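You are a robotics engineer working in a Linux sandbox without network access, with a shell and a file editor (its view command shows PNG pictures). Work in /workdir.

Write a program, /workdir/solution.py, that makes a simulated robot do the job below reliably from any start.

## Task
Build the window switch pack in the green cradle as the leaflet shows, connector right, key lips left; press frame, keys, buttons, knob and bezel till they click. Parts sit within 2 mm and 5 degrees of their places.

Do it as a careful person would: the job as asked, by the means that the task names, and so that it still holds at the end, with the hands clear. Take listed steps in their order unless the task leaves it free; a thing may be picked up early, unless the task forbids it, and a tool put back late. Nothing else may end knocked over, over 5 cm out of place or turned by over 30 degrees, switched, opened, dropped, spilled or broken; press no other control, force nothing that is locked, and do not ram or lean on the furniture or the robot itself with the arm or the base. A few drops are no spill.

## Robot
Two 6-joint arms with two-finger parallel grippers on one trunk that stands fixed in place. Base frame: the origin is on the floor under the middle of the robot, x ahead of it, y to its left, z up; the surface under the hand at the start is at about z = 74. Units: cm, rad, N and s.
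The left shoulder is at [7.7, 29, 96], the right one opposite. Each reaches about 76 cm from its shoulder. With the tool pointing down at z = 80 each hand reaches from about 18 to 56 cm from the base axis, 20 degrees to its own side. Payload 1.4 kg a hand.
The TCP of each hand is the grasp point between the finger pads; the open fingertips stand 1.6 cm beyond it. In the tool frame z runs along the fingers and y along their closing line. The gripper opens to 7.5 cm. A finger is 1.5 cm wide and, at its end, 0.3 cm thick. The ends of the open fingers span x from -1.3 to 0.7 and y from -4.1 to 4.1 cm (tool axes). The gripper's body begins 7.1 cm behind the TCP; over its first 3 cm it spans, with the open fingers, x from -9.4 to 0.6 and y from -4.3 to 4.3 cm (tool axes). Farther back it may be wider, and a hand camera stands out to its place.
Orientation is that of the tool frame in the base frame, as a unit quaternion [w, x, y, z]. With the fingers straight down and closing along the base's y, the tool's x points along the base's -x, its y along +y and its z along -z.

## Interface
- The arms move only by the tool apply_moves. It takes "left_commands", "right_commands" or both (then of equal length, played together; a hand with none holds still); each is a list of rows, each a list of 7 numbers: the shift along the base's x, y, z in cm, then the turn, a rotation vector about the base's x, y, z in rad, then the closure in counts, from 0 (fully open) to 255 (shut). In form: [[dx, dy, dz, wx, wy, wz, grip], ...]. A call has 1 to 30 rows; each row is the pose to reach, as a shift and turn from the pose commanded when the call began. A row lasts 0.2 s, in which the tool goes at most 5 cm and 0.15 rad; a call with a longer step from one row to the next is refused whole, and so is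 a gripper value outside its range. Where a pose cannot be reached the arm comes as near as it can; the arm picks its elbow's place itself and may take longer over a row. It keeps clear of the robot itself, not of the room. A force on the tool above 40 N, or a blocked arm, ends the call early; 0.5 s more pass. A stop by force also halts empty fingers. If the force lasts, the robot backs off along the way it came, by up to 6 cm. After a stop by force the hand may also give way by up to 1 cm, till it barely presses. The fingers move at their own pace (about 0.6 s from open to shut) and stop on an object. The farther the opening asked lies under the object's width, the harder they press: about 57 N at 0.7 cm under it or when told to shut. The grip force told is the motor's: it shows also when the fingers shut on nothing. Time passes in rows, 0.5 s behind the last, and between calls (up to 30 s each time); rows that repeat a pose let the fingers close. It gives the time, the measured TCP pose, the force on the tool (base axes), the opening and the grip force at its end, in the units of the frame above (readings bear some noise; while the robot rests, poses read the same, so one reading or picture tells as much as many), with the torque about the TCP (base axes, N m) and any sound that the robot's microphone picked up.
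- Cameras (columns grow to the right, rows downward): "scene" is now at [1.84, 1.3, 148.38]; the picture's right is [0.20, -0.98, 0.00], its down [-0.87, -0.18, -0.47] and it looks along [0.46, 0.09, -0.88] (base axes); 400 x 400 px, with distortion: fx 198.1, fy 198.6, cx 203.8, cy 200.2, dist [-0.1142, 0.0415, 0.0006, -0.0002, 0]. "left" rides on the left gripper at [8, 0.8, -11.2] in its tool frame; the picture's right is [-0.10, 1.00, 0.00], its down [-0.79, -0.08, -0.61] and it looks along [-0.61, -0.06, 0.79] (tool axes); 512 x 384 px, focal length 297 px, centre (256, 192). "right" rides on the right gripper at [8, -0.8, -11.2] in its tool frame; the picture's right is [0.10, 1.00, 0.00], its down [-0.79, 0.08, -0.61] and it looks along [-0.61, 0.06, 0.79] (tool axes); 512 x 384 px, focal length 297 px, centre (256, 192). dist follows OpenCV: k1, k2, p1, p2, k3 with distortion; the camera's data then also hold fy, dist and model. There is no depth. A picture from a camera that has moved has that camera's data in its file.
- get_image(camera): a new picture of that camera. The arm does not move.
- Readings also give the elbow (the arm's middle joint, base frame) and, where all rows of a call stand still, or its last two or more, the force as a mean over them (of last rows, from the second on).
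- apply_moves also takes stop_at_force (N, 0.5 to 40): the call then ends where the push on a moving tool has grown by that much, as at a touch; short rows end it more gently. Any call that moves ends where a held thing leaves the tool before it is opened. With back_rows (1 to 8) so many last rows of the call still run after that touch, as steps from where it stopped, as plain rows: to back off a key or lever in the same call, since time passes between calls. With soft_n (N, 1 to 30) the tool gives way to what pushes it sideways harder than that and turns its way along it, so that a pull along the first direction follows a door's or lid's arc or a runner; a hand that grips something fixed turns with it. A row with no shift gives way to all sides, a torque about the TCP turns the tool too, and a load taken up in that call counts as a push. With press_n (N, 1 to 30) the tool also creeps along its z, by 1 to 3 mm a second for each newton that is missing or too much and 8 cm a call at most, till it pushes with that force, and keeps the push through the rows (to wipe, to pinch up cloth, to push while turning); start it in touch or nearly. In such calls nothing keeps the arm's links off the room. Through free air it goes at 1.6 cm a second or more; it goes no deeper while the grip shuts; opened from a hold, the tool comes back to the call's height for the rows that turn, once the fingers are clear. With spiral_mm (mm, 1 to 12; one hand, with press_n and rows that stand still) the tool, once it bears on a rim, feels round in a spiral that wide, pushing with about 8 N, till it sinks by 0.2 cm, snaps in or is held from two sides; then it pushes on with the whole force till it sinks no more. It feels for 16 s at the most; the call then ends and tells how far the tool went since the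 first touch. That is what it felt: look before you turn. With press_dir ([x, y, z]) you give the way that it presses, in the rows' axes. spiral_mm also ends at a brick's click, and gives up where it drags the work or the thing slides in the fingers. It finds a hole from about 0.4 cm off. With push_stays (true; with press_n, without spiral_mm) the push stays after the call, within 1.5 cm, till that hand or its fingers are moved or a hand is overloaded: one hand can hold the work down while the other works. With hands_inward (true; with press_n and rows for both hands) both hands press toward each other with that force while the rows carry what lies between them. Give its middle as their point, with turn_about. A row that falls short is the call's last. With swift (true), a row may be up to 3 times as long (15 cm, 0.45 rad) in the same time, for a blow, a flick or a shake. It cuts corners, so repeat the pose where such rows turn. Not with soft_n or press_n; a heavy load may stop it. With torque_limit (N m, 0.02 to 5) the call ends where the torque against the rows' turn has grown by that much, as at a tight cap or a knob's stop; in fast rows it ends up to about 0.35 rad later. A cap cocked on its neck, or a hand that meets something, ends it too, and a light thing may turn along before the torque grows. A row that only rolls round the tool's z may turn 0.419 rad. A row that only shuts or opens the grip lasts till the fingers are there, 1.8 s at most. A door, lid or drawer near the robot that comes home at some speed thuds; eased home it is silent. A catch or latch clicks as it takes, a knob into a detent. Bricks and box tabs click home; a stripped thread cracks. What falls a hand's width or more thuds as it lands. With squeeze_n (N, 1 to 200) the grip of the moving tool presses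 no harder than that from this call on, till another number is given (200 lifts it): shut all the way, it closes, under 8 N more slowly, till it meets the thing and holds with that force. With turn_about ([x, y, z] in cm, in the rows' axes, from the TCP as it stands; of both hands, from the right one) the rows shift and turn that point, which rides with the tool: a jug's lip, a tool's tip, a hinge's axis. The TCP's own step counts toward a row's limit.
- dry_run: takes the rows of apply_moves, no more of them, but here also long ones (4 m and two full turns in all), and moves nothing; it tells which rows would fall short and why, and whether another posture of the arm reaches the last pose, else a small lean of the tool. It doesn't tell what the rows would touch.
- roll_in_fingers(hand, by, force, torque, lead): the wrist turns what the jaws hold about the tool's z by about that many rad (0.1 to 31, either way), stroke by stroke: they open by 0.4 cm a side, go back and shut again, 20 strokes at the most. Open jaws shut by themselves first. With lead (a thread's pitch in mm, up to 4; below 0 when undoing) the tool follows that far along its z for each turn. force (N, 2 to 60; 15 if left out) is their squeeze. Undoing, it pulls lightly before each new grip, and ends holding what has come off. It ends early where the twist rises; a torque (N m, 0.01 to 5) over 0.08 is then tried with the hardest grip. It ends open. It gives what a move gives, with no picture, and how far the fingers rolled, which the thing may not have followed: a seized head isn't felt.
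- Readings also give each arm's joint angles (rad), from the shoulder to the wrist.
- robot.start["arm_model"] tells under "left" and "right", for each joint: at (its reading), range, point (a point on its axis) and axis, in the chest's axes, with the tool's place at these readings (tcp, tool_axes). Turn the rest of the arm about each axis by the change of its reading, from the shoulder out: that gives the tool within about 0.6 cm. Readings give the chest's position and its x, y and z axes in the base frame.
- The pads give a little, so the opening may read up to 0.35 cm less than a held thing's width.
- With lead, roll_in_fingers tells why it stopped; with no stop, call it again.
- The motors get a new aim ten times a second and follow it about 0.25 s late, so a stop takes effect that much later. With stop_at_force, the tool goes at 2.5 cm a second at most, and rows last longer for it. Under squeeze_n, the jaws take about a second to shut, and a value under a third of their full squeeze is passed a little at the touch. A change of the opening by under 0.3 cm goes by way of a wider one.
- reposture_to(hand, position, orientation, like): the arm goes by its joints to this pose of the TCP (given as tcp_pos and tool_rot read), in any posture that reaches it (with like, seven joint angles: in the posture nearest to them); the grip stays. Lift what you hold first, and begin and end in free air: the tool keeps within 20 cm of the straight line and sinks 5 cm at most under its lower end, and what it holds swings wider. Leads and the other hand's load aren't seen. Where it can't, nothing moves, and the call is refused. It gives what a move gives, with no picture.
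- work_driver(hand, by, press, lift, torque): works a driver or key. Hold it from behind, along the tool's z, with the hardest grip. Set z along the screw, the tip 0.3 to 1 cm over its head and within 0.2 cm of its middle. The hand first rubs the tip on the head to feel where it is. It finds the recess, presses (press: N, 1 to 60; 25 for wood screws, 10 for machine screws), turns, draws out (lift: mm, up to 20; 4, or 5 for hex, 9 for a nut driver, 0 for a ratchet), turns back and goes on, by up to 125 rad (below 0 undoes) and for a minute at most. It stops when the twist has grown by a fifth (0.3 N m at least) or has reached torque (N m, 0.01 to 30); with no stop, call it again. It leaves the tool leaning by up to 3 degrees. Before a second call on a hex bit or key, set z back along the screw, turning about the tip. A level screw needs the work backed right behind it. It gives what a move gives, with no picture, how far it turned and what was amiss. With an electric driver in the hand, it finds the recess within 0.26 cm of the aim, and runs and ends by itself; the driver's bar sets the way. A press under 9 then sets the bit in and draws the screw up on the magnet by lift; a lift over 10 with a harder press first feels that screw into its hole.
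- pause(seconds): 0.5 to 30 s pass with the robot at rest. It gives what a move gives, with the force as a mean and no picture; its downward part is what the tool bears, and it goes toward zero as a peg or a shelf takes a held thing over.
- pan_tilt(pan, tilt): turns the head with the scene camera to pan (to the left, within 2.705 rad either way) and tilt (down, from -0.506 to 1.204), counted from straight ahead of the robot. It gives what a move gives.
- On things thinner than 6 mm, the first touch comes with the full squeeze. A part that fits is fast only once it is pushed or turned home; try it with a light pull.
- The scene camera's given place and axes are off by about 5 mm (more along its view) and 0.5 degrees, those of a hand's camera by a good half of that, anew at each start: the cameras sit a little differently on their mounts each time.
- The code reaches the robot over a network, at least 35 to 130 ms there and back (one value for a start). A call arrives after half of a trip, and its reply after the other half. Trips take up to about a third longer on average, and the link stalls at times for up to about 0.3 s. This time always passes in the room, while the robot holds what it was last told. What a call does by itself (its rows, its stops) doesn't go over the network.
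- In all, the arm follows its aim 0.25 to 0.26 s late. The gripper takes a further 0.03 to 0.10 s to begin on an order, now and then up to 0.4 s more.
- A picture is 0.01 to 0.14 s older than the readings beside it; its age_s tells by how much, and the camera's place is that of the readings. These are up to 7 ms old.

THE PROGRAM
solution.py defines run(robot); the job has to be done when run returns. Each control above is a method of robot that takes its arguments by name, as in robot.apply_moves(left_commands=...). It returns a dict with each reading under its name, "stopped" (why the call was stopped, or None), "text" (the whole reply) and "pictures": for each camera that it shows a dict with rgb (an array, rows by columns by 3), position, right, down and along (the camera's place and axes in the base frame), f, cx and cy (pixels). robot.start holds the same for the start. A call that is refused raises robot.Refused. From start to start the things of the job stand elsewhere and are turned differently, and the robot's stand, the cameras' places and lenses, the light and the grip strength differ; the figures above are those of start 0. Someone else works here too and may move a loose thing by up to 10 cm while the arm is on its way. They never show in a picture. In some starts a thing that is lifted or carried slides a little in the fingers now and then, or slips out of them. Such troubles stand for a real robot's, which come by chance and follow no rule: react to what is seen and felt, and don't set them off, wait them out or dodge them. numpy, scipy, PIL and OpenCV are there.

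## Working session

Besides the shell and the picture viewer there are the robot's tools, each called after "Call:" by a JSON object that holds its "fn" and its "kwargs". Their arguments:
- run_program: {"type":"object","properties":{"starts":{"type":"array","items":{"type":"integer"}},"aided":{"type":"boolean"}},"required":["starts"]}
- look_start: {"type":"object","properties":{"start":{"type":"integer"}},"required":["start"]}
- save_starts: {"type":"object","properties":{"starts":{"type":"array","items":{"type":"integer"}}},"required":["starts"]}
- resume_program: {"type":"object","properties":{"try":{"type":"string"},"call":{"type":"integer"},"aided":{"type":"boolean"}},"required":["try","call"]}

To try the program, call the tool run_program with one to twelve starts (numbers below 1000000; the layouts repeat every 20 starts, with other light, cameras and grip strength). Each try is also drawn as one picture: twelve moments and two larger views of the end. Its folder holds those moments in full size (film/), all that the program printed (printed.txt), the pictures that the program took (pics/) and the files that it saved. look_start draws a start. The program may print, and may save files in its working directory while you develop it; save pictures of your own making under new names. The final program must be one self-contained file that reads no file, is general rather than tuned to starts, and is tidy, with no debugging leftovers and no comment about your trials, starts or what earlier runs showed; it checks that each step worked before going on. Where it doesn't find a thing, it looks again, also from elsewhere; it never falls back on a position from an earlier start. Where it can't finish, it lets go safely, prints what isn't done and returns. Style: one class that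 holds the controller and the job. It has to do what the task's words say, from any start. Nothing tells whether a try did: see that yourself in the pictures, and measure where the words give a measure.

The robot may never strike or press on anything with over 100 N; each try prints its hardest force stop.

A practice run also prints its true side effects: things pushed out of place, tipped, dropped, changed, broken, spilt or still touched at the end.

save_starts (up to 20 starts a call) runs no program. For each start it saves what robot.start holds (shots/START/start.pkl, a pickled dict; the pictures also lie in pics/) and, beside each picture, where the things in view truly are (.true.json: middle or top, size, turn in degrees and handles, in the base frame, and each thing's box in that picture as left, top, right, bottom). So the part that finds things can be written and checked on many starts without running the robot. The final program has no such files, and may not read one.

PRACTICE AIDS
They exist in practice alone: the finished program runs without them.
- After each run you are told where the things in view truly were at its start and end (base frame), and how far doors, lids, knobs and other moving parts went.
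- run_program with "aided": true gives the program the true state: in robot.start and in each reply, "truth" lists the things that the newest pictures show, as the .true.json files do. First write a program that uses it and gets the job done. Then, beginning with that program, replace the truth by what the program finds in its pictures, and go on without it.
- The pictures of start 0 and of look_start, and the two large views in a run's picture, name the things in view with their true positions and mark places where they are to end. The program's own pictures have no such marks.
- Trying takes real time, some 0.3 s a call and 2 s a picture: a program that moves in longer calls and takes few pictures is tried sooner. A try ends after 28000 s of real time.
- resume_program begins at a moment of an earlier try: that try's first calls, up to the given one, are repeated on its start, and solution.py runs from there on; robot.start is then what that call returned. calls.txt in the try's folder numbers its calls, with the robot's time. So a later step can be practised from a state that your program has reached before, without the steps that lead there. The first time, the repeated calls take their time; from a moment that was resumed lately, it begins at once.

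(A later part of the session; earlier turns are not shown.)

View /tmp/m.png

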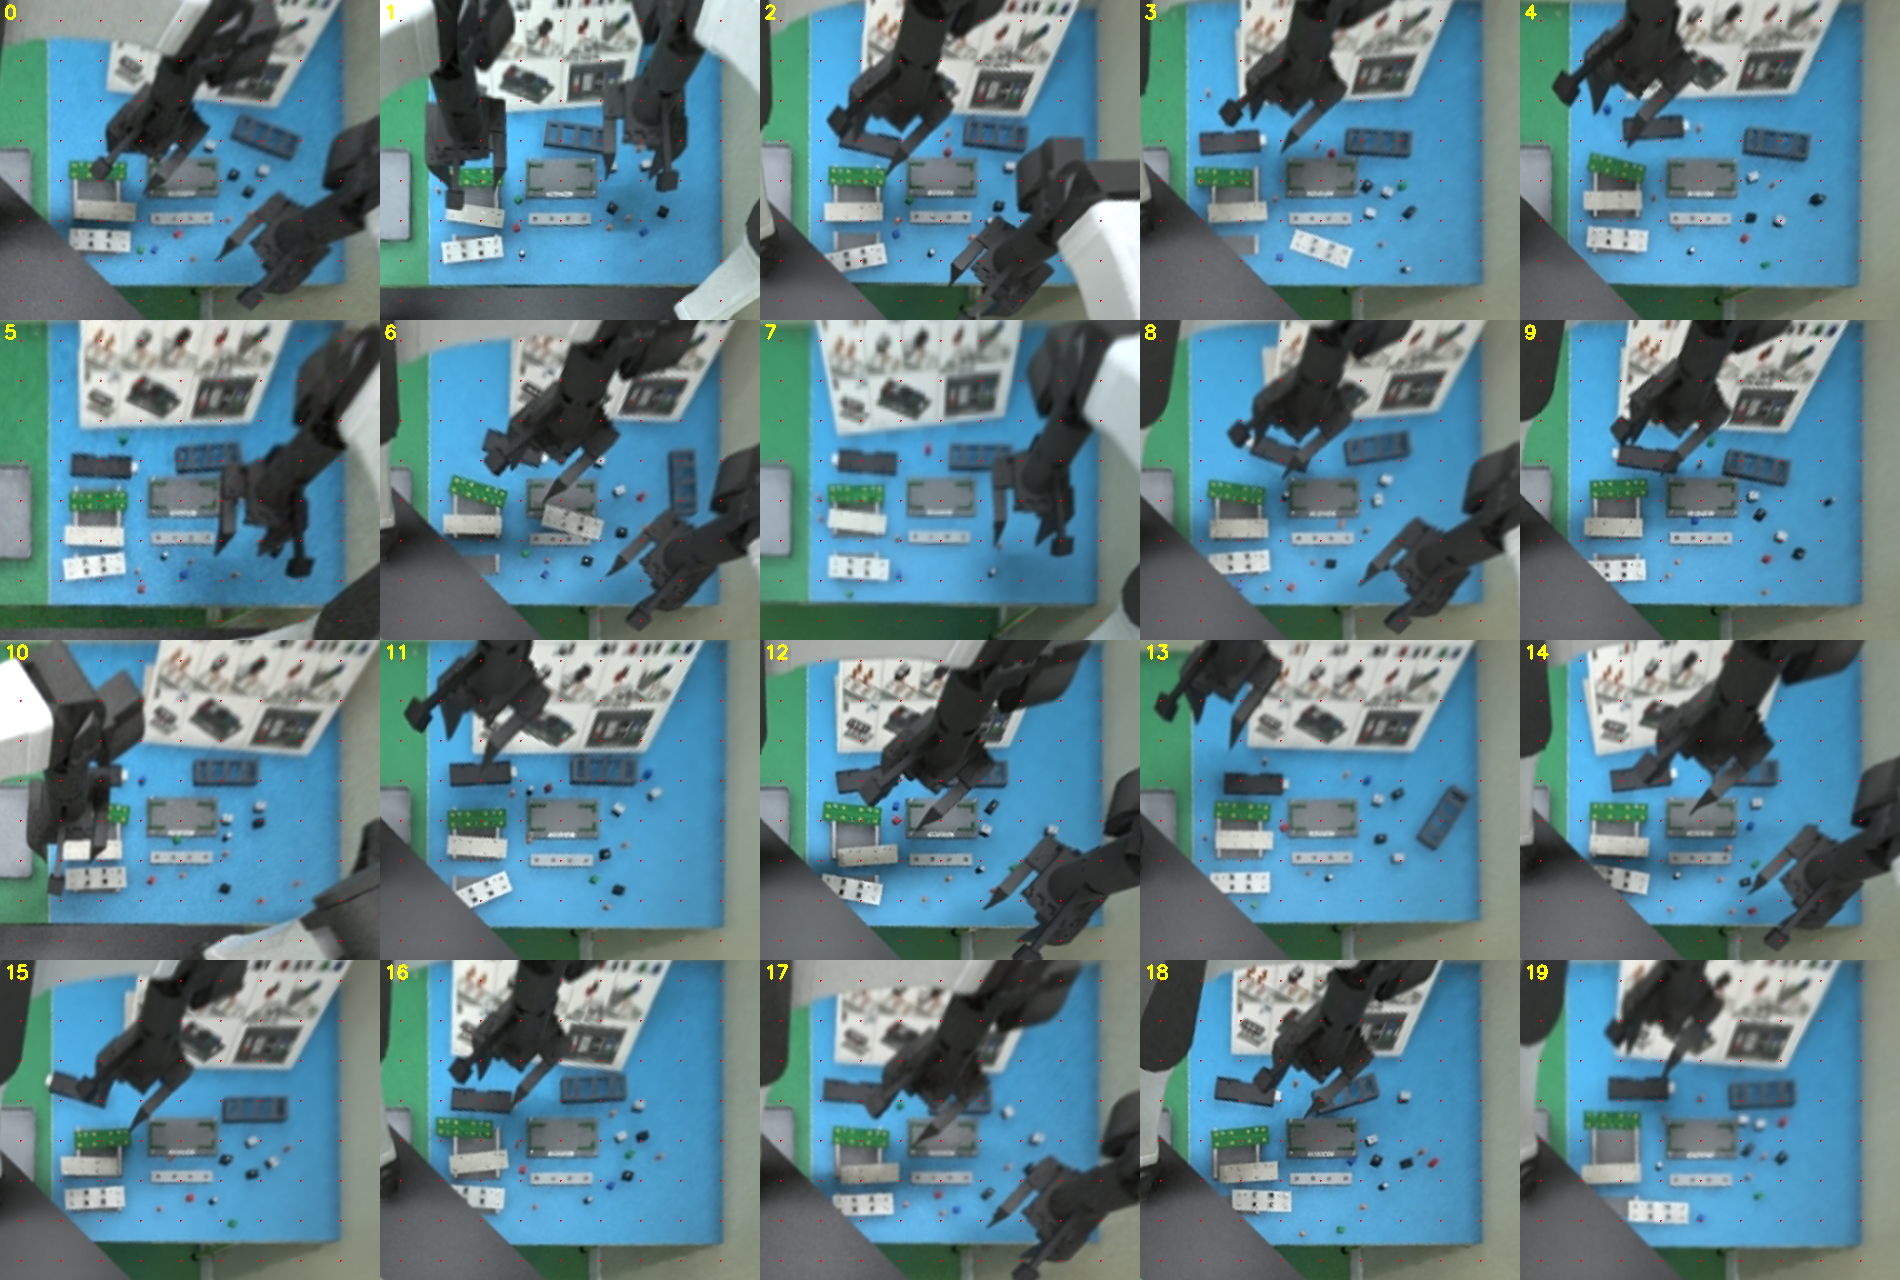

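```bash
cd /workdir/dev; ls -la . src; cat src/a_geo.py src/b_shapes.py
```

```text
.:
total 176
drwxr-xr-x 3 agent agent  4096 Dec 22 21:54 .
drwxr-xr-x 7 agent agent  4096 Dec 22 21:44 ..
-rw-r--r-- 1 agent agent  1780 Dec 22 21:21 base0.py
-rw-r--r-- 1 agent agent  3278 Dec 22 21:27 base1.py
-rw-r--r-- 1 agent agent   772 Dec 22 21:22 e1.py
-rw-r--r-- 1 agent agent   709 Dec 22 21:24 e2.py
-rw-r--r-- 1 agent agent   822 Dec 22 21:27 e3.py
-rw-r--r-- 1 agent agent   733 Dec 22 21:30 e4.py
-rw-r--r-- 1 agent agent  1943 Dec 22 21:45 e5.py
-rw-r--r-- 1 agent agent  1036 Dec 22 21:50 e6.py
-rw-r--r-- 1 agent agent   934 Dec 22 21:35 fing.py
-rw-r--r-- 1 agent agent  1314 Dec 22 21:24 kin0.py
-rw-r--r-- 1 agent agent   216 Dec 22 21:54 lib.py
-rw-r--r-- 1 agent agent  1218 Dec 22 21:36 m1.py
-rw-r--r-- 1 agent agent   721 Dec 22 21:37 m2.py
-rw-r--r-- 1 agent agent   843 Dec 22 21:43 m3.py
-rw-r--r-- 1 agent agent   741 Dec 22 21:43 m4.py
-rw-r--r-- 1 agent agent  4914 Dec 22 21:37 meas.py
-rw-r--r-- 1 agent agent  5359 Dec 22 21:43 models.py
-rw-r--r-- 1 agent agent   757 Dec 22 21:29 mont.py
-rw-r--r-- 1 agent agent 72246 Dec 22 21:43 obs.pkl
-rw-r--r-- 1 agent agent   978 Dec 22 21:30 rect0.py
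drwxr-xr-x 2 agent agent  4096 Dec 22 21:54 src
-rw-r--r-- 1 agent agent  1255 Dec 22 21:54 t1.py

src:
total 48
drwxr-xr-x 2 agent agent  4096 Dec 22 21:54 .
drwxr-xr-x 3 agent agent  4096 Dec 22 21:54 ..
-rw-r--r-- 1 agent agent  5225 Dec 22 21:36 a_geo.py
-rw-r--r-- 1 agent agent  6081 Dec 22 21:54 b_shapes.py
-rw-r--r-- 1 agent agent 10655 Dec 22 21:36 c_vis.py
-rw-r--r-- 1 agent agent  4877 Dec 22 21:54 d_find.py
-rw-r--r-- 1 agent agent  4087 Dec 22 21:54 e_kin.py
"""Builds the window switch pack in its cradle.

Lengths are in cm, angles in rad unless a name or a comment says degrees. A pose is a 4 x 4 matrix. A part's own frame
has x toward the connector, y toward the pins and z up, with the origin in the middle of its underside.
"""
import itertools
from types import SimpleNamespace as Record

import cv2
import numpy as np
from numpy.lib.stride_tricks import sliding_window_view
from scipy import ndimage


# ---------------------------------------------------------------------------------------------------------- poses

def rotation(vector):
    return cv2.Rodrigues(np.array(vector, float))[0]


def rotvec(matrix):
    """Rotation vector of a rotation matrix, exact for tiny angles too."""
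    half = np.array([matrix[2, 1] - matrix[1, 2], matrix[0, 2] - matrix[2, 0], matrix[1, 0] - matrix[0, 1]]) / 2
    sine, cosine = np.sqrt(half @ half), (np.trace(matrix) - 1) / 2
    if sine > 1e-6:
        return half * np.arctan2(sine, cosine) / sine
    return half if cosine > 0 else cv2.Rodrigues(np.array(matrix))[0].ravel()


def pose(position=(0, 0, 0), turn=(0, 0, 0)):
    """Pose from a position and a rotation vector or matrix."""
    result = np.eye(4)
    result[:3, :3] = rotation(turn) if np.ndim(turn) == 1 else turn
    result[:3, 3] = position
    return result


def inverse(a):
    return pose(-a[:3, 3] @ a[:3, :3], a[:3, :3].T)


def moved(a, points):
    return np.asarray(points) @ a[:3, :3].T + a[:3, 3]


def offset(a, b):
    """Shift and turn that lead from pose a to pose b, in the axes of a."""
    return np.concatenate([(b[:3, 3] - a[:3, 3]) @ a[:3, :3], rotvec(a[:3, :3].T @ b[:3, :3])])


def raised(a, height):
    return pose((0, 0, height)) @ a


def heading(a):
    return np.arctan2(a[1, 0], a[0, 0])


def norm(vectors):
    return np.linalg.norm(vectors, axis=-1)


def unit(vectors):
    return vectors / (norm(vectors)[..., None] + 1e-12)


def squared_up(matrix):
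    left, _, right = np.linalg.svd(matrix)
    return left @ right


def quaternion_matrix(quaternion):
    vector = np.array(quaternion[1:], float)
    return rotation(unit(vector) * 2 * np.arctan2(norm(vector), quaternion[0]))


def node(local, parent=None, shape=None, sigma=None, **more):
    """A rigid thing, placed relative to its parent. With sigma (3 shifts, 3 turns) pictures may correct its pose."""
    return Record(local=local, prior=local, parent=parent, shape=shape, sigma=sigma, **more)


def world(thing):
    return thing.local if thing.parent is None else world(thing.parent) @ thing.local


def lineage(thing):
    return [] if thing is None else [thing] + lineage(thing.parent)


def among(thing, things):
    return any(thing is other for other in things)


# --------------------------------------------------------------------------------------------------------- shapes

def solid(lower, upper, colour, probed=True):
    """Convex solid between two rings of points. The edges of a probed one are looked for in pictures."""
    lower, upper = np.array(lower, float), np.array(upper, float)
    corners = np.vstack([lower, upper])
    pairs = [(i, (i + 1) % len(lower)) for i in range(len(lower))]
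    faces = [lower, upper] + [np.array([lower[i], lower[j], upper[j], upper[i]]) for i, j in pairs]
    normals = unit(np.array([np.cross(face, np.roll(face, -1, 0)).sum(0) for face in faces]))
    centres = np.array([face.mean(0) for face in faces])
    normals *= np.sign(((centres - corners.mean(0)) * normals).sum(1))[:, None]
    edges = [(upper[i], upper[j]) for i, j in pairs]
    if norm(upper[0] - lower[0]) > 0.03:
        edges += [(lower[i], lower[j]) for i, j in pairs] + list(zip(lower, upper))
    return Record(corners=corners, normals=normals, levels=(normals * centres).sum(1),
                  colour=np.array(colour, np.float32), edges=edges if probed else [])


def prism(outline, z0, z1, colour, probed=True):
    return solid([(x, y, z0) for x, y in outline], [(x, y, z1) for x, y in outline], colour, probed)


def block(x0, x1, y0, y1, z0, z1, colour, probed=True):
    return prism([(x0, y0), (x1, y0), (x1, y1), (x0, y1)], z0, z1, colour, probed)


def slab(half_x, half_y, z0, z1, colour, x=0.0, y=0.0, probed=True):
    return block(x - half_x, x + half_x, y - half_y, y + half_y, z0, z1, colour, probed)


def disc(x, y, radius, z0, z1, colour, sides=10, probed=True):
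    angles = np.arange(sides) * 2 * np.pi / sides
    radius *= 2 / (1 + np.cos(np.pi / sides))
    return prism(np.c_[x + radius * np.cos(angles), y + radius * np.sin(angles)], z0, z1, colour, probed)


def shape_of(solids, piece=0.45):
    """Joins solids, and cuts their edges into the short pieces that are looked for in pictures."""
    starts, steps = [np.zeros((0, 3))], [np.zeros((0, 3))]
    for a, b in (edge for part in solids for edge in part.edges):
        count = max(1, round(norm(b - a) / piece))
        starts.append(a + (np.arange(count)[:, None] + 0.5) / count * (b - a))
        steps.append(np.tile((b - a) / count, (count, 1)))
    corners = np.vstack([part.corners for part in solids])
    return Record(solids=solids, mids=np.vstack(starts), spans=np.vstack(steps), low=corners.min(0),
                  high=corners.max(0))


# ------------------------------------------------------------------------------------------- the parts of the job

TABLE = 74.0
PLATE = 0.7
MAT = (80, 160, 205)
BOTH = (1, -1)
CORNERS = list(itertools.product(BOTH, BOTH))
KEY_COLUMN, BUTTON_COLUMN, ROW = 2.1, 5.8, 1.2
PINS = [(4.2, 1.4), (-4.2, 1.4)]


def cradle_shape():
    def wall(x0, x1, y0, y1, cut_x, cut_y):
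        foot = [(x0, y0), (x1, y0), (x1, y1), (x0, y1)]
        top = [(x0 + cut_x, y0 + cut_y), (x1, y0 + cut_y), (x1, y1), (x0 + cut_x, y1)]
        green = (55, 115, 65)
        return [prism(foot, 0, 0.45, green), solid([(*p, 0.45) for p in foot], [(*p, 0.62) for p in top], green)]

    solids = [block(-8.41, 9.24, -4.83, 4.83, -PLATE, 0, (125, 125, 125)),
              block(-3.13, 3.13, -4.58, -3.64, 0, 0.02, (210, 210, 200)), *wall(-7.5, -8.08, -3.14, 3.14, -0.12, 0)]
    for sy in BOTH:
        solids += wall(7.5, 8.08, sy * 1.27, sy * 3.14, 0.12, 0)
    for sx, sy in CORNERS:
        solids += wall(sx * 4.03, sx * 7.5, sy * 2.56, sy * 3.14, 0, sy * 0.12)
        solids.append(disc(0.37 + sx * 7.94, sy * 4.0, 0.38, 0.06, 0.08, (185, 185, 180)))
    return shape_of(solids)


def rack_shape():
    holes = [slab(0.47, 0.47, 0.85, 0.855, (70, 70, 70), x) for x in (-6, -2, 2, 6)]
    return shape_of([slab(7.63, 1.42, 0, 0.85, (185, 187, 187))] + holes)


def housing_shape():
    grey = (60, 58, 60)
    solids = [slab(7.45, 2.5, 0, 0.42, grey), block(7.45, 8.88, -1.12, 1.12, 0, 0.84, (200, 197, 187))]
    solids += [block(sx * 7.29, sx * 7.45, -2.5, 2.5, 0.42, 1.04, grey) for sx in BOTH]
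    solids += [block(sx * 1.52, sx * 7.29, sy * 2.34, sy * 2.5, 0.42, 1.04, grey) for sx, sy in CORNERS]
    return shape_of(solids + [disc(x, y, 0.15, 0.42, 1.75, grey, 6, False) for x, y in PINS])


def board_shape():
    solids = [slab(7.1, 2.2, 0, 0.16, (35, 120, 55))]
    for x, y in PINS:
        solids += [disc(x, y, 0.39, 0.16, 0.165, (205, 210, 200)), disc(x, y, 0.23, 0.16, 0.17, (30, 30, 30), 8)]
    for (sx, sy), x in itertools.product(CORNERS, (KEY_COLUMN, BUTTON_COLUMN)):
        solids.append(disc(sx * x, sy * ROW, 0.425, 0.16, 0.165, (205, 170, 60)))
    return shape_of(solids)


def pad_shape():
    beige = (215, 207, 187)
    solids = [slab(7.11, 2.22, 0, 0.25, beige)] + [disc(x, y, 0.22, 0.25, 0.255, (40, 40, 40), 8) for x, y in PINS]
    for (sx, sy), x in itertools.product(CORNERS, (KEY_COLUMN, BUTTON_COLUMN)):
        solids.append(disc(sx * x, sy * ROW, 0.435, 0.25, 0.43, beige))
    return shape_of(solids)


def frame_shape():
    white = (225, 222, 210)
    solids = [slab(7.41, 2.52, 0.25, 0.5, white), slab(7.05, 2.15, 0, 0.25, white, probed=False)]
    solids += [disc(x, y, 0.22, 0.5, 0.505, (50, 50, 50), 8) for x, y in PINS]
    for sx, sy in CORNERS:
        post, socket = (sx * BUTTON_COLUMN, sy * ROW), (sx * KEY_COLUMN, sy * ROW)
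        solids += [slab(0.545, 0.545, 0.5, 0.87, white, *post), slab(0.28, 0.28, 0.87, 1.43, white, *post),
                   slab(0.84, 0.84, 0.5, 0.76, white, *socket), slab(0.625, 0.625, 0.76, 1.27, white, *socket),
                   slab(0.465, 0.465, 1.27, 1.275, (70, 70, 65), *socket)]
    return shape_of(solids)


def bezel_shape():
    grey = (78, 78, 82)
    solids = [block(-0.6, 0.6, -2.22, 2.22, 1.15, 1.46, grey)]
    for s in BOTH:
        solids += [block(s * 3.58, s * 4.96, -2.22, 2.22, 1.15, 1.46, grey),
                   block(s * 6.63, s * 7.8, -2.22, 2.22, 1.15, 1.46, grey),
                   block(-7.8, 7.8, s * 2.22, s * 2.87, 1.15, 1.46, grey),
                   block(-7.8, 7.8, s * 2.6, s * 2.87, 0, 1.15, grey), block(s * 7.55, s * 7.8, -2.6, 2.6, 0, 1.15, grey)]
    solids += [block(sx * 4.96, sx * 6.63, sy * 2.04, sy * 2.22, 1.15, 1.46, grey) for sx, sy in CORNERS]
    return shape_of(solids)


def pusher_shape():
    rings = [[(sx * half, sy * half, z) for sx, sy in ((1, 1), (-1, 1), (-1, -1), (1, -1))]
             for half, z in ((0.32, 0), (0.4, 0.08), (0.4, 1.92), (0.32, 2))]
    return shape_of([solid(a, b, (235, 135, 65)) for a, b in zip(rings, rings[1:])], 0.35)


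def key_shape(cap, mark):
    def on_cap(outline, lift):
        return [(x, y, 1.72 - 0.09 * x + lift) for x, y in outline]

    rim, arrow = [(-1.4, -0.92), (1.08, -0.92), (1.08, 0.92), (-1.4, 0.92)], [(-0.85, 0), (-0.26, -0.36), (-0.26, 0.36)]
    return shape_of([slab(1.1, 0.95, 0, 1.5, (32, 42, 50)), solid(on_cap(rim, -0.3), on_cap(rim, 0), cap),
                     solid(on_cap(arrow, 0), on_cap(arrow, 0.005), mark)], 0.35)


def button_shape(colour):
    return shape_of([slab(0.7, 0.7, 0, 1.48, colour)], 0.35)


def knob_shape():
    black = (35, 42, 48)
    return shape_of([disc(0, 0, 0.68, 0, 1.0, black, 14), disc(0, 0, 0.74, 1.0, 1.9, black, 14),
                     disc(0, 0, 0.57, 1.98, 2.0, (165, 165, 165), 12)], 0.35)


def finger_shape(side):
    def ring(z, thickness):
        inner, back = 0.038 * (FINGER_END - z) - 0.008, FINGER_BACK - 0.85 * (FINGER_END - z)
        return [(x, side * y, z) for x, y in ((FINGER_FRONT, inner), (FINGER_FRONT, thickness), (back, thickness), (back, inner))]

    rings = [ring(FINGER_END - up, thickness) for up, thickness in ((0, 0.263), (2.67, 0.734), (6.49, 2.32), (8.7, 2.32))]
    return shape_of([solid(a, b, (60, 62, 62), k < 2) for k, (a, b) in enumerate(zip(rings, rings[1:]))])


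FINGER_END, FINGER_FRONT, FINGER_BACK = 1.5, 0.55, -0.76
FINGERS = [finger_shape(side) for side in BOTH]
PALM = shape_of([block(-9.4, 0.6, -4.3, 4.3, -9.6, -6.2, (60, 62, 62), False),
                 disc(-4.4, 0, 3, -20, -9.6, (60, 62, 62), 8, False)])
SHAPES = {
    "cradle": cradle_shape(), "rack": rack_shape(), "housing": housing_shape(), "board": board_shape(),
    "pad": pad_shape(), "frame": frame_shape(), "bezel": bezel_shape(), "pusher": pusher_shape(), "knob": knob_shape(),
    "silver key": key_shape((185, 188, 185), (25, 25, 25)), "black key": key_shape((45, 43, 42), (195, 195, 190)),
    "red button": button_shape((185, 50, 45)), "green button": button_shape((55, 145, 75)),
    "blue button": button_shape((55, 85, 175)),
}
```

```bash
cd /workdir/dev; cat src/c_vis.py src/d_find.py src/e_kin.py
```

```text
# ------------------------------------------------------------------------------------- fitting shapes to pictures

def project(view, points, camera=None):
    """Pixels and depths of points given in the base frame."""
    camera = world(view) if camera is None else camera
    local = (points - camera[:3, 3]) @ camera[:3, :3]
    return local[..., :2] / np.maximum(local[..., 2:], 0.1) * view.focal + view.centre, local[..., 2]


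def rays(view, pixels):
    flat = (np.asarray(pixels) - view.centre) / view.focal
    return np.concatenate([flat, np.ones_like(flat[..., :1])], -1) @ world(view)[:3, :3].T


def on_plane(view, pixels, height):
    origin, way = world(view)[:3, 3], rays(view, pixels)
    return origin + way * (height - origin[2]) / np.minimum(way[..., 2:], -1e-3)


def sample(image, pixels):
    grid = np.asarray(pixels, np.float32).reshape(len(pixels), -1, 2)
    values = cv2.remap(image, grid, None, cv2.INTER_LINEAR, borderMode=cv2.BORDER_REPLICATE)
    return values.reshape(pixels.shape[:-1] + image.shape[2:])


def cast(view, things, pixels):
    """What the pixels should show: depth, colour and the index of the thing (-1 for the mat)."""
    camera, ways = world(view), rays(view, pixels)
    depth, owner = np.full(len(pixels), 1e3), np.full(len(pixels), -1)
    colour = np.tile(np.float32(MAT), (len(pixels), 1))
    u, v = pixels[:, 0].copy(), pixels[:, 1].copy()
    first, last = pixels.min(0), pixels.max(0)
    for index, thing in enumerate(things):
        place = world(thing)
        seen_from = inverse(place) @ camera
        box, ahead = project(view, np.array(list(itertools.product(*zip(thing.shape.low, thing.shape.high)))), seen_from)
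        if ahead.max() < 1 or (box.min(0) > last).any() or (box.max(0) < first).any():
            continue
        for part in thing.shape.solids:
            outline = project(view, part.corners, seen_from)[0]
            (u0, v0), (u1, v1) = outline.min(0), outline.max(0)
            near = np.flatnonzero((u >= u0) & (u <= u1) & (v >= v0) & (v <= v1))
            if not len(near):
                continue
            normals = part.normals @ place[:3, :3].T
            slope = normals @ ways[near].T + 1e-12
            reach = (part.levels - part.normals @ seen_from[:3, 3])[:, None] / slope
            entries = np.where(slope < 0, reach, 0)
            entry = entries.max(0)
            hit = (entry > 0) & (entry < np.where(slope > 0, reach, 1e3).min(0)) & (entry < depth[near])
            shade = 0.58 + 0.42 * np.maximum(normals[entries[:, hit].argmax(0), 2], -0.4)
            near = near[hit]
            depth[near], owner[near], colour[near] = entry[hit], index, shade[:, None] * part.colour
    return depth, colour, owner


ACROSS = np.arange(-3.25, 3.3, 0.5)
WINDOW = np.arange(-4, 4.1, 0.5)
SPREAD = np.exp(-0.5 * ((WINDOW[:, None] - ACROSS[1:] + 0.25) / 1.1) ** 2).astype(np.float32) * 0.181


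def probes(view, thing, scene, most=260):
    """The visible pieces of a thing's edges, each with the run of colour that is expected across it."""
    place = world(thing)
    mids, spans = thing.shape.mids, thing.shape.spans
    pixel, depth = project(view, moved(place, mids))
    along = project(view, moved(place, mids + spans / 2))[0] - project(view, moved(place, mids - spans / 2))[0]
    normal = unit(along[:, ::-1] * (1, -1))
    keep = np.flatnonzero((depth > 2) & (norm(along) > 1.2) & (sample(view.usable, pixel) > 0.99))
    things = [thing] + [other for other in scene if other is not thing]
    if len(keep):
        sides = pixel[keep, None] + normal[keep, None] * np.array([-0.1, 0.1])[:, None]
        far, colour, _ = cast(view, things, sides.reshape(-1, 2))
        in_front = np.abs(far.reshape(-1, 2).min(1) - depth[keep]) < 0.006 * depth[keep]
        keep = keep[in_front & (norm(colour[::2] - colour[1::2]) > 22)]
    if not len(keep):
        return None
    keep = keep[np.linspace(0, len(keep) - 1, min(most, len(keep))).astype(int)]
    line = pixel[keep, None] + normal[keep, None] * ACROSS[:, None]
    far, colour, owner = (a.reshape(len(keep), len(ACROSS), *a.shape[1:]) for a in cast(view, things, line.reshape(-1, 2)))
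    steps = np.diff(colour, axis=1)
    foreign = np.where(far[:, 1:] < far[:, :-1], owner[:, 1:], owner[:, :-1]) != 0
    foreign[:, len(ACROSS) // 2 - 1] = False
    jump = steps[:, len(ACROSS) // 2 - 1]
    template = SPREAD @ steps
    strength = np.sqrt((template ** 2).sum((1, 2))) + 1e-3
    return Record(view=view, thing=thing, index=keep, points=mids[keep], pixel=pixel[keep], normal=normal[keep],
                  along=along[keep], jump=jump, template=template / strength[:, None, None], strength=strength,
                  crowding=(norm(steps) * foreign).sum(1) / (norm(jump) + 1))


def match(probe, reach):
    """Looks for each piece of edge within reach pixels across it; notes where it lies and how well it agrees."""
    shifts = np.arange(-reach - 0.5, reach + 0.6, 0.5)
    across = np.arange(len(shifts) + len(WINDOW) + 5) * 0.5 + shifts[0] + WINDOW[0] - 1.5
    grid = (probe.pixel[:, None, None] + probe.normal[:, None, None] * across[:, None]
            + probe.along[:, None, None] * np.linspace(-0.32, 0.32, 5)[:, None, None])
    run = sample(probe.view.image, grid).mean(1)
    slope = ndimage.gaussian_filter1d(run, 1.2, axis=1, order=1, mode="nearest")[:, 3:-3]
    likeness = np.einsum("nsck,nkc->ns", sliding_window_view(slope, len(WINDOW), axis=1), probe.template)
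    support = norm(probe.template)
    support = np.minimum(1, 5 * support / (support.max(1, keepdims=True) + 1e-9))
    energy = np.einsum("nsk,nk->ns", sliding_window_view((slope ** 2).sum(2), len(WINDOW), axis=1), support)
    score = likeness / np.sqrt(energy + (0.15 * probe.strength[:, None]) ** 2 + 6)
    peak = (likeness[:, 1:-1] >= likeness[:, :-2]) & (likeness[:, 1:-1] > likeness[:, 2:])
    score = np.where(peak, np.clip(score[:, 1:-1], 0, 1), 0)
    best = (score * (1 - 0.25 * (shifts[1:-1] / reach) ** 2)).argmax(1)
    rows = np.arange(len(best))
    before, top, after = (likeness[rows, best + k] for k in range(3))
    probe.shift = shifts[best + 1] + np.clip(0.25 * (after - before) / np.maximum(2 * top - before - after, 1e-6), -0.25, 0.25)
    probe.score = score[rows, best]
    probe.target = probe.pixel + probe.normal * probe.shift[:, None]
    variance = 0.25 ** 2 + (3.0 / np.maximum(top, 0.1)) ** 2 + (0.8 * probe.crowding) ** 2 + (1 / norm(probe.along)) ** 2
    probe.weight = np.clip((probe.score - 0.4) / 0.35, 0, 1) / variance
    return probe


def slide(probe, reach):
    """Looks for all pieces of edge together, shifted by up to reach pixels in any direction."""
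    view = probe.view
    if not hasattr(view, "slopes"):
        soft = cv2.GaussianBlur(view.image, (0, 0), 1.3)
        view.slopes = np.concatenate([cv2.Sobel(soft, -1, 1, 0), cv2.Sobel(soft, -1, 0, 1)], 2) / 8
        view.slopes *= (view.usable / np.sqrt((view.slopes ** 2).sum(2) + 30))[..., None]
    reach = int(reach)
    padded = np.pad(view.slopes, ((reach, reach), (reach, reach), (0, 0)))
    wanted = (probe.normal[:, :, None] * unit(probe.jump)[:, None]).reshape(-1, 6).astype(np.float32)
    total = np.zeros((2 * reach + 1,) * 2)
    for (u, v), direction in zip(np.round(probe.pixel).astype(int), wanted):
        total += np.maximum(padded[v:v + 2 * reach + 1, u:u + 2 * reach + 1] @ direction, 0) ** 2
    rows, columns = np.mgrid[-reach:reach + 1, -reach:reach + 1]
    best = (total * (1 - 0.1 * (rows ** 2 + columns ** 2) / reach ** 2)).argmax()
    probe.target = probe.pixel + (columns.flat[best], rows.flat[best])
    probe.weight = np.full(len(wanted), 5 / len(wanted))
    return probe


def adjust(measured, free, tolerance):
    """Moves the free nodes so that the edges fall where they were found. Returns the information gained."""
    size = 6 * len(free)
    stiffness = np.concatenate([1 / np.square(item.sigma) for item in free])
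    for scale in (4, 2, 1, 1):
        information, pull = np.zeros((size, size)), np.zeros(size)
        for probe in measured:
            camera, points = world(probe.view), moved(world(probe.thing), probe.points)
            pixel, depth = project(probe.view, points)
            miss = ((probe.target - pixel) * probe.normal).sum(1)
            slope = np.c_[probe.normal * probe.view.focal, -((pixel - probe.view.centre) * probe.normal).sum(1)]
            slope = slope / depth[:, None] @ camera[:3, :3].T
            jacobian = np.zeros((len(miss), size))
            for k, item in enumerate(free):
                sign = among(item, lineage(probe.thing)) - among(item, lineage(probe.view))
                if sign:
                    place = world(item)
                    jacobian[:, 6 * k:6 * k + 3] = sign * slope @ place[:3, :3]
                    jacobian[:, 6 * k + 3:6 * k + 6] = sign * np.cross(points - place[:3, 3], slope) @ place[:3, :3]
            weight = probe.weight / (1 + (miss / (tolerance * scale)) ** 2) ** 2
            information += jacobian.T @ (jacobian * weight[:, None])
            pull += jacobian.T @ (miss * weight)
        drift = np.concatenate([offset(item.prior, item.local) for item in free])
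        step = np.linalg.solve(information + np.diag(stiffness), pull - stiffness * drift)
        for item, change in zip(free, step.reshape(-1, 6)):
            item.local = item.local @ pose(change[:3], change[3:])
    return information


def fit(pairs, free, scene, reaches=(4, 2, 1.5)):
    """Fits the free nodes to the pictures. pairs lists (view, thing); a reach over 6 pixels is searched as a whole.

    The result tells for each pair the share of its edges that were found, and how many there are in view.
    """
    result = Record(share=np.zeros(len(pairs)), count=np.zeros(len(pairs)), information=np.zeros((6 * len(free),) * 2))
    for reach in reaches:
        found = [probes(view, thing, scene) for view, thing in pairs]
        measured = [(slide if reach > 6 else match)(probe, reach) for probe in found if probe]
        if measured and free:
            result.information = adjust(measured, free, 50 if reach > 6 else 0.3 + 0.4 * reach)
    result.found = found
    for k, probe in enumerate(found):
        if probe:
            miss = ((probe.target - project(probe.view, moved(world(probe.thing), probe.points))[0]) * probe.normal).sum(1)
            probe.miss = miss
            worth = np.minimum(norm(probe.jump), 90) * np.minimum(norm(probe.along), 5)
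            result.share[k] = np.average(np.clip((probe.score - 0.3) / 0.35, 0, 1) * np.exp(-(miss / 1.1) ** 4), weights=worth + 1e-6)
            result.count[k] = len(miss)
    return result


# ---------------------------------------------------------------------------------------------- finding the parts

def mat_coloured(image):
    red, green, blue = (image[..., k] for k in range(3))
    return (blue > 1.45 * red + 5) & (green > red + 0.45 * (blue - red)) & (green < red + 0.88 * (blue - red))


def picture_view(picture, gains=None):
    """A picture as a node at the camera's given place, with its colours scaled so that the mat looks as it should."""
    image = picture["rgb"].astype(np.float32)
    centre = np.array([picture["cx"], picture["cy"]]) - 0.5
    usable = np.zeros(image.shape[:2], np.float32)
    usable[5:-5, 5:-5] = 1
    if picture.get("dist") is not None:
        lens = np.array([[picture["f"], 0, centre[0]], [0, picture["fy"], centre[1]], [0, 0, 1]])
        ideal = np.array([[picture["f"], 0, centre[0]], [0, picture["f"], centre[1]], [0, 0, 1]])
        image = cv2.undistort(image, lens, np.array(picture["dist"], float), None, ideal)
    small = cv2.resize(image, None, fx=0.25, fy=0.25, interpolation=cv2.INTER_AREA)
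    mat = small[mat_coloured(small) & (small[..., 2] > 70)]
    if len(mat) > 150:
        low, high = np.percentile(mat[:, 2], (45, 90))
        gains = np.float32(MAT) / mat[(mat[:, 2] >= low) & (mat[:, 2] <= high)].mean(0)
        gains[0] = np.clip(np.sqrt(gains[0] * gains[1]), 0.9 * gains[1], 1.1 * gains[1])
    elif gains is None:
        gains = np.ones(3, np.float32)
    axes = squared_up(np.array([picture["right"], picture["down"], picture["along"]]).T)
    return node(pose(picture["position"], axes), image=image * gains, gains=gains, focal=picture["f"], centre=centre,
                usable=usable, hands=[])


def silhouettes(view, things, grow=0):
    mask = np.zeros(view.image.shape[:2], np.uint8)
    for thing in things:
        seen_from = inverse(world(thing)) @ world(view)
        for part in thing.shape.solids:
            pixels, depth = project(view, part.corners, seen_from)
            if depth.min() > 0.5:
                cv2.fillConvexPoly(mask, cv2.convexHull(np.round(pixels).astype(np.int32)), 1)
    return cv2.dilate(mask, np.ones((2 * grow + 1,) * 2, np.uint8)) > 0


def tints(colours):
    """Colours in terms that shadows change little: two of hue and one of brightness."""
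    red, green, blue = (np.log(colours[..., k] + 25) for k in range(3))
    return np.stack([blue - red, 1.5 * (green - (red + blue) / 2), 0.25 * (red + green + blue) - 3.6], -1).astype(np.float32)


def top_view(shape, step):
    """The tints of a shape and a strip of mat around it, from above."""
    half = np.ceil((np.maximum(shape.high, -shape.low)[:2] + 0.6) / step).astype(int)
    columns, rows = np.meshgrid(*(np.arange(-3 * n - 1, 3 * n + 2) for n in half))
    view = node(pose((0, 0, 300), (np.pi, 0, 0)), focal=900 / step, centre=np.zeros(2))
    colour = cast(view, [node(np.eye(4), shape=shape)], np.c_[columns.ravel(), -rows.ravel()])[1]
    return tints(cv2.resize(colour.reshape(*rows.shape, 3), tuple(2 * half + 1), interpolation=cv2.INTER_AREA))


def flat_candidates(view, kinds, centre, radius, hidden, most=3, step=0.5):
    """Likely places and headings of large flat things, from the picture laid flat on the table."""
    line = np.arange(-radius, radius + step, step)
    grid = np.stack([*np.meshgrid(line, line), np.zeros((len(line),) * 2)], -1)
    source = np.dstack([tints(cv2.GaussianBlur(view.image, (0, 0), view.focal / 300)), view.usable * ~hidden])
    templates = {kind: top_view(SHAPES[kind], step) for kind in kinds}
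    found = {kind: [] for kind in kinds}
    for yaw in np.radians(np.arange(0, 180, 7.5)):
        sheet = pose((*centre[:2], TABLE + 1.2), (0, 0, yaw))
        pixels, depth = project(view, moved(sheet, grid))
        flat = sample(source, pixels) * (depth > 1)[..., None]
        squares = (flat[..., :3] ** 2).sum(2) * flat[..., 3]
        flat[..., :3] *= flat[..., 3:]
        for kind, template in templates.items():
            template = (template + template[::-1, ::-1]) / 2
            rows, columns = template.shape[0] // 2, template.shape[1] // 2
            kernel = np.dstack([-2 * template, (template ** 2).sum(2) - 0.2]) / template[..., 0].size
            cost = cv2.matchTemplate(flat, kernel, cv2.TM_CCORR)
            cost += cv2.blur(squares, template.shape[1::-1])[rows:-rows, columns:-columns]
            for row, column in np.argwhere((cost == cv2.erode(cost, np.ones((9, 17)))) & (cost < -0.01)):
                found[kind].append((cost[row, column], sheet @ pose(grid[row + rows, column + columns])))
    for kind, places in found.items():
        found[kind] = []
        for _, place in sorted(places, key=lambda entry: entry[0]):
            if len(found[kind]) < most and all(norm(place[:2, 3] - other[:2, 3]) > 3.5 for other in found[kind]):
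                found[kind].append(place)
    return found


# ------------------------------------------------------------------------------------------------------ kinematics

TURNING = [0, 1, 3, 4, 5, 6]
STRETCHED = np.array([0, 0, np.pi / 2, 0, np.pi / 2, 0])
STIFFNESS = np.array([8000.0, 8000, 8000, 1000, 1000, 1000])


def chain(links, joints):
    """Pose of the tool, and a point and the axis of each joint."""
    place, points, axes = np.eye(4), np.empty((6, 3)), np.empty((6, 3))
    for k, (point, axis, angle) in enumerate(zip(links.points, links.axes, joints - links.at)):
        points[k], axes[k] = moved(place, point), place[:3, :3] @ axis
        turn = rotation(axis * angle)
        place = place @ pose(point - turn @ point, turn)
    return place @ links.tool, points, axes


def jacobian(links, joints, point):
    _, points, axes = chain(links, joints)
    return np.vstack([np.cross(axes, point - points).T, axes.T])


def arm_links(model, chest):
    """The arm's description, with the lengths that its closed inverse needs."""
    links = Record(at=np.array(model["at"])[TURNING], points=np.array(model["point"])[TURNING] + chest,
                   axes=unit(np.array(model["axis"])[TURNING]), limits=np.array(model["range"])[TURNING],
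                   tool=pose(np.array(model["tcp"]) + chest, squared_up(np.array(model["tool_axes"]).T)))
    tool, points, axes = chain(links, STRETCHED)
    forearm = points[3] - points[2]
    links.base = np.array([*points[0, :2], points[1, 2]])
    links.signs = np.sign([axes[0, 2], axes[4, 2], axes[5, 0]])
    links.shoulder, links.upper = points[1, 0] - points[0, 0], points[2, 2] - points[1, 2]
    links.fore, links.crook = norm(forearm), np.arctan2(forearm[2], forearm[0])
    links.wrist = points[4, 0] - points[3, 0]
    links.pivot = moved(inverse(tool), (points[4, 0], points[3, 1], points[3, 2]))
    return links


def solve_joints(links, tools):
    """Joint angles for one tool pose or many, and how far (rad) they stay from the limits; negative if out of reach."""
    pivot = tools[..., :3, :3] @ links.pivot + tools[..., :3, 3] - links.base
    azimuth = np.arctan2(pivot[..., 1], pivot[..., 0])
    cos, sin = np.cos(azimuth)[..., None], np.sin(azimuth)[..., None]
    outward, sideways = cos * tools[..., 0, :3] + sin * tools[..., 1, :3], cos * tools[..., 1, :3] - sin * tools[..., 0, :3]
    dip = np.arctan2(-tools[..., 2, 2], outward[..., 2])
    hinge = np.sin(dip)[..., None] * outward + np.cos(dip)[..., None] * tools[..., 2, :3]
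    ahead = norm(pivot[..., :2]) - links.shoulder - links.wrist * np.cos(dip)
    above = pivot[..., 2] + links.wrist * np.sin(dip)
    stretch = (ahead ** 2 + above ** 2 - links.upper ** 2 - links.fore ** 2) / (2 * links.upper * links.fore)
    bend = np.arccos(np.clip(stretch, -1, 1))
    lean = np.arctan2(ahead, above) - np.arctan2(links.fore * np.sin(bend), links.upper + links.fore * np.cos(bend))
    joints = np.stack([links.signs[0] * azimuth, lean, bend + links.crook, dip + np.pi / 2 - lean - bend - links.crook,
                       np.pi / 2 + links.signs[1] * np.arcsin(np.clip(sideways[..., 2], -1, 1)),
                       links.signs[2] * np.arctan2(hinge[..., 1], -hinge[..., 0])], -1)
    slack = np.minimum(joints - links.limits[:, 0], links.limits[:, 1] - joints).min(-1)
    return joints, np.minimum(slack, bend - 0.2 - np.maximum(stretch - 1, 0))


def weight_torques(links, joints):
    """Rough torque (N m) that the arm's own weight puts on each joint."""
    tool, points, axes = chain(links, joints)
    torques = np.zeros(6)
    for carriers, mass, centre in ((2, 1.3, points[2]), (3, 0.9, points[3]), (4, 0.5, moved(tool, links.pivot)),
                                   (6, 0.8, moved(tool, (-4, 0, -10)))):
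        lever = centre - points[:carriers]
        torques[:carriers] += 0.0981 * mass * (axes[:carriers, 1] * lever[:, 0] - axes[:carriers, 0] * lever[:, 1])
    return torques


def tool_turn(yaw, pitch):
    """Fingers down, the camera looking along yaw, then the fingertips swung forward by pitch."""
    return rotation((0, 0, yaw)) @ rotation((0, np.pi - pitch, 0))
```

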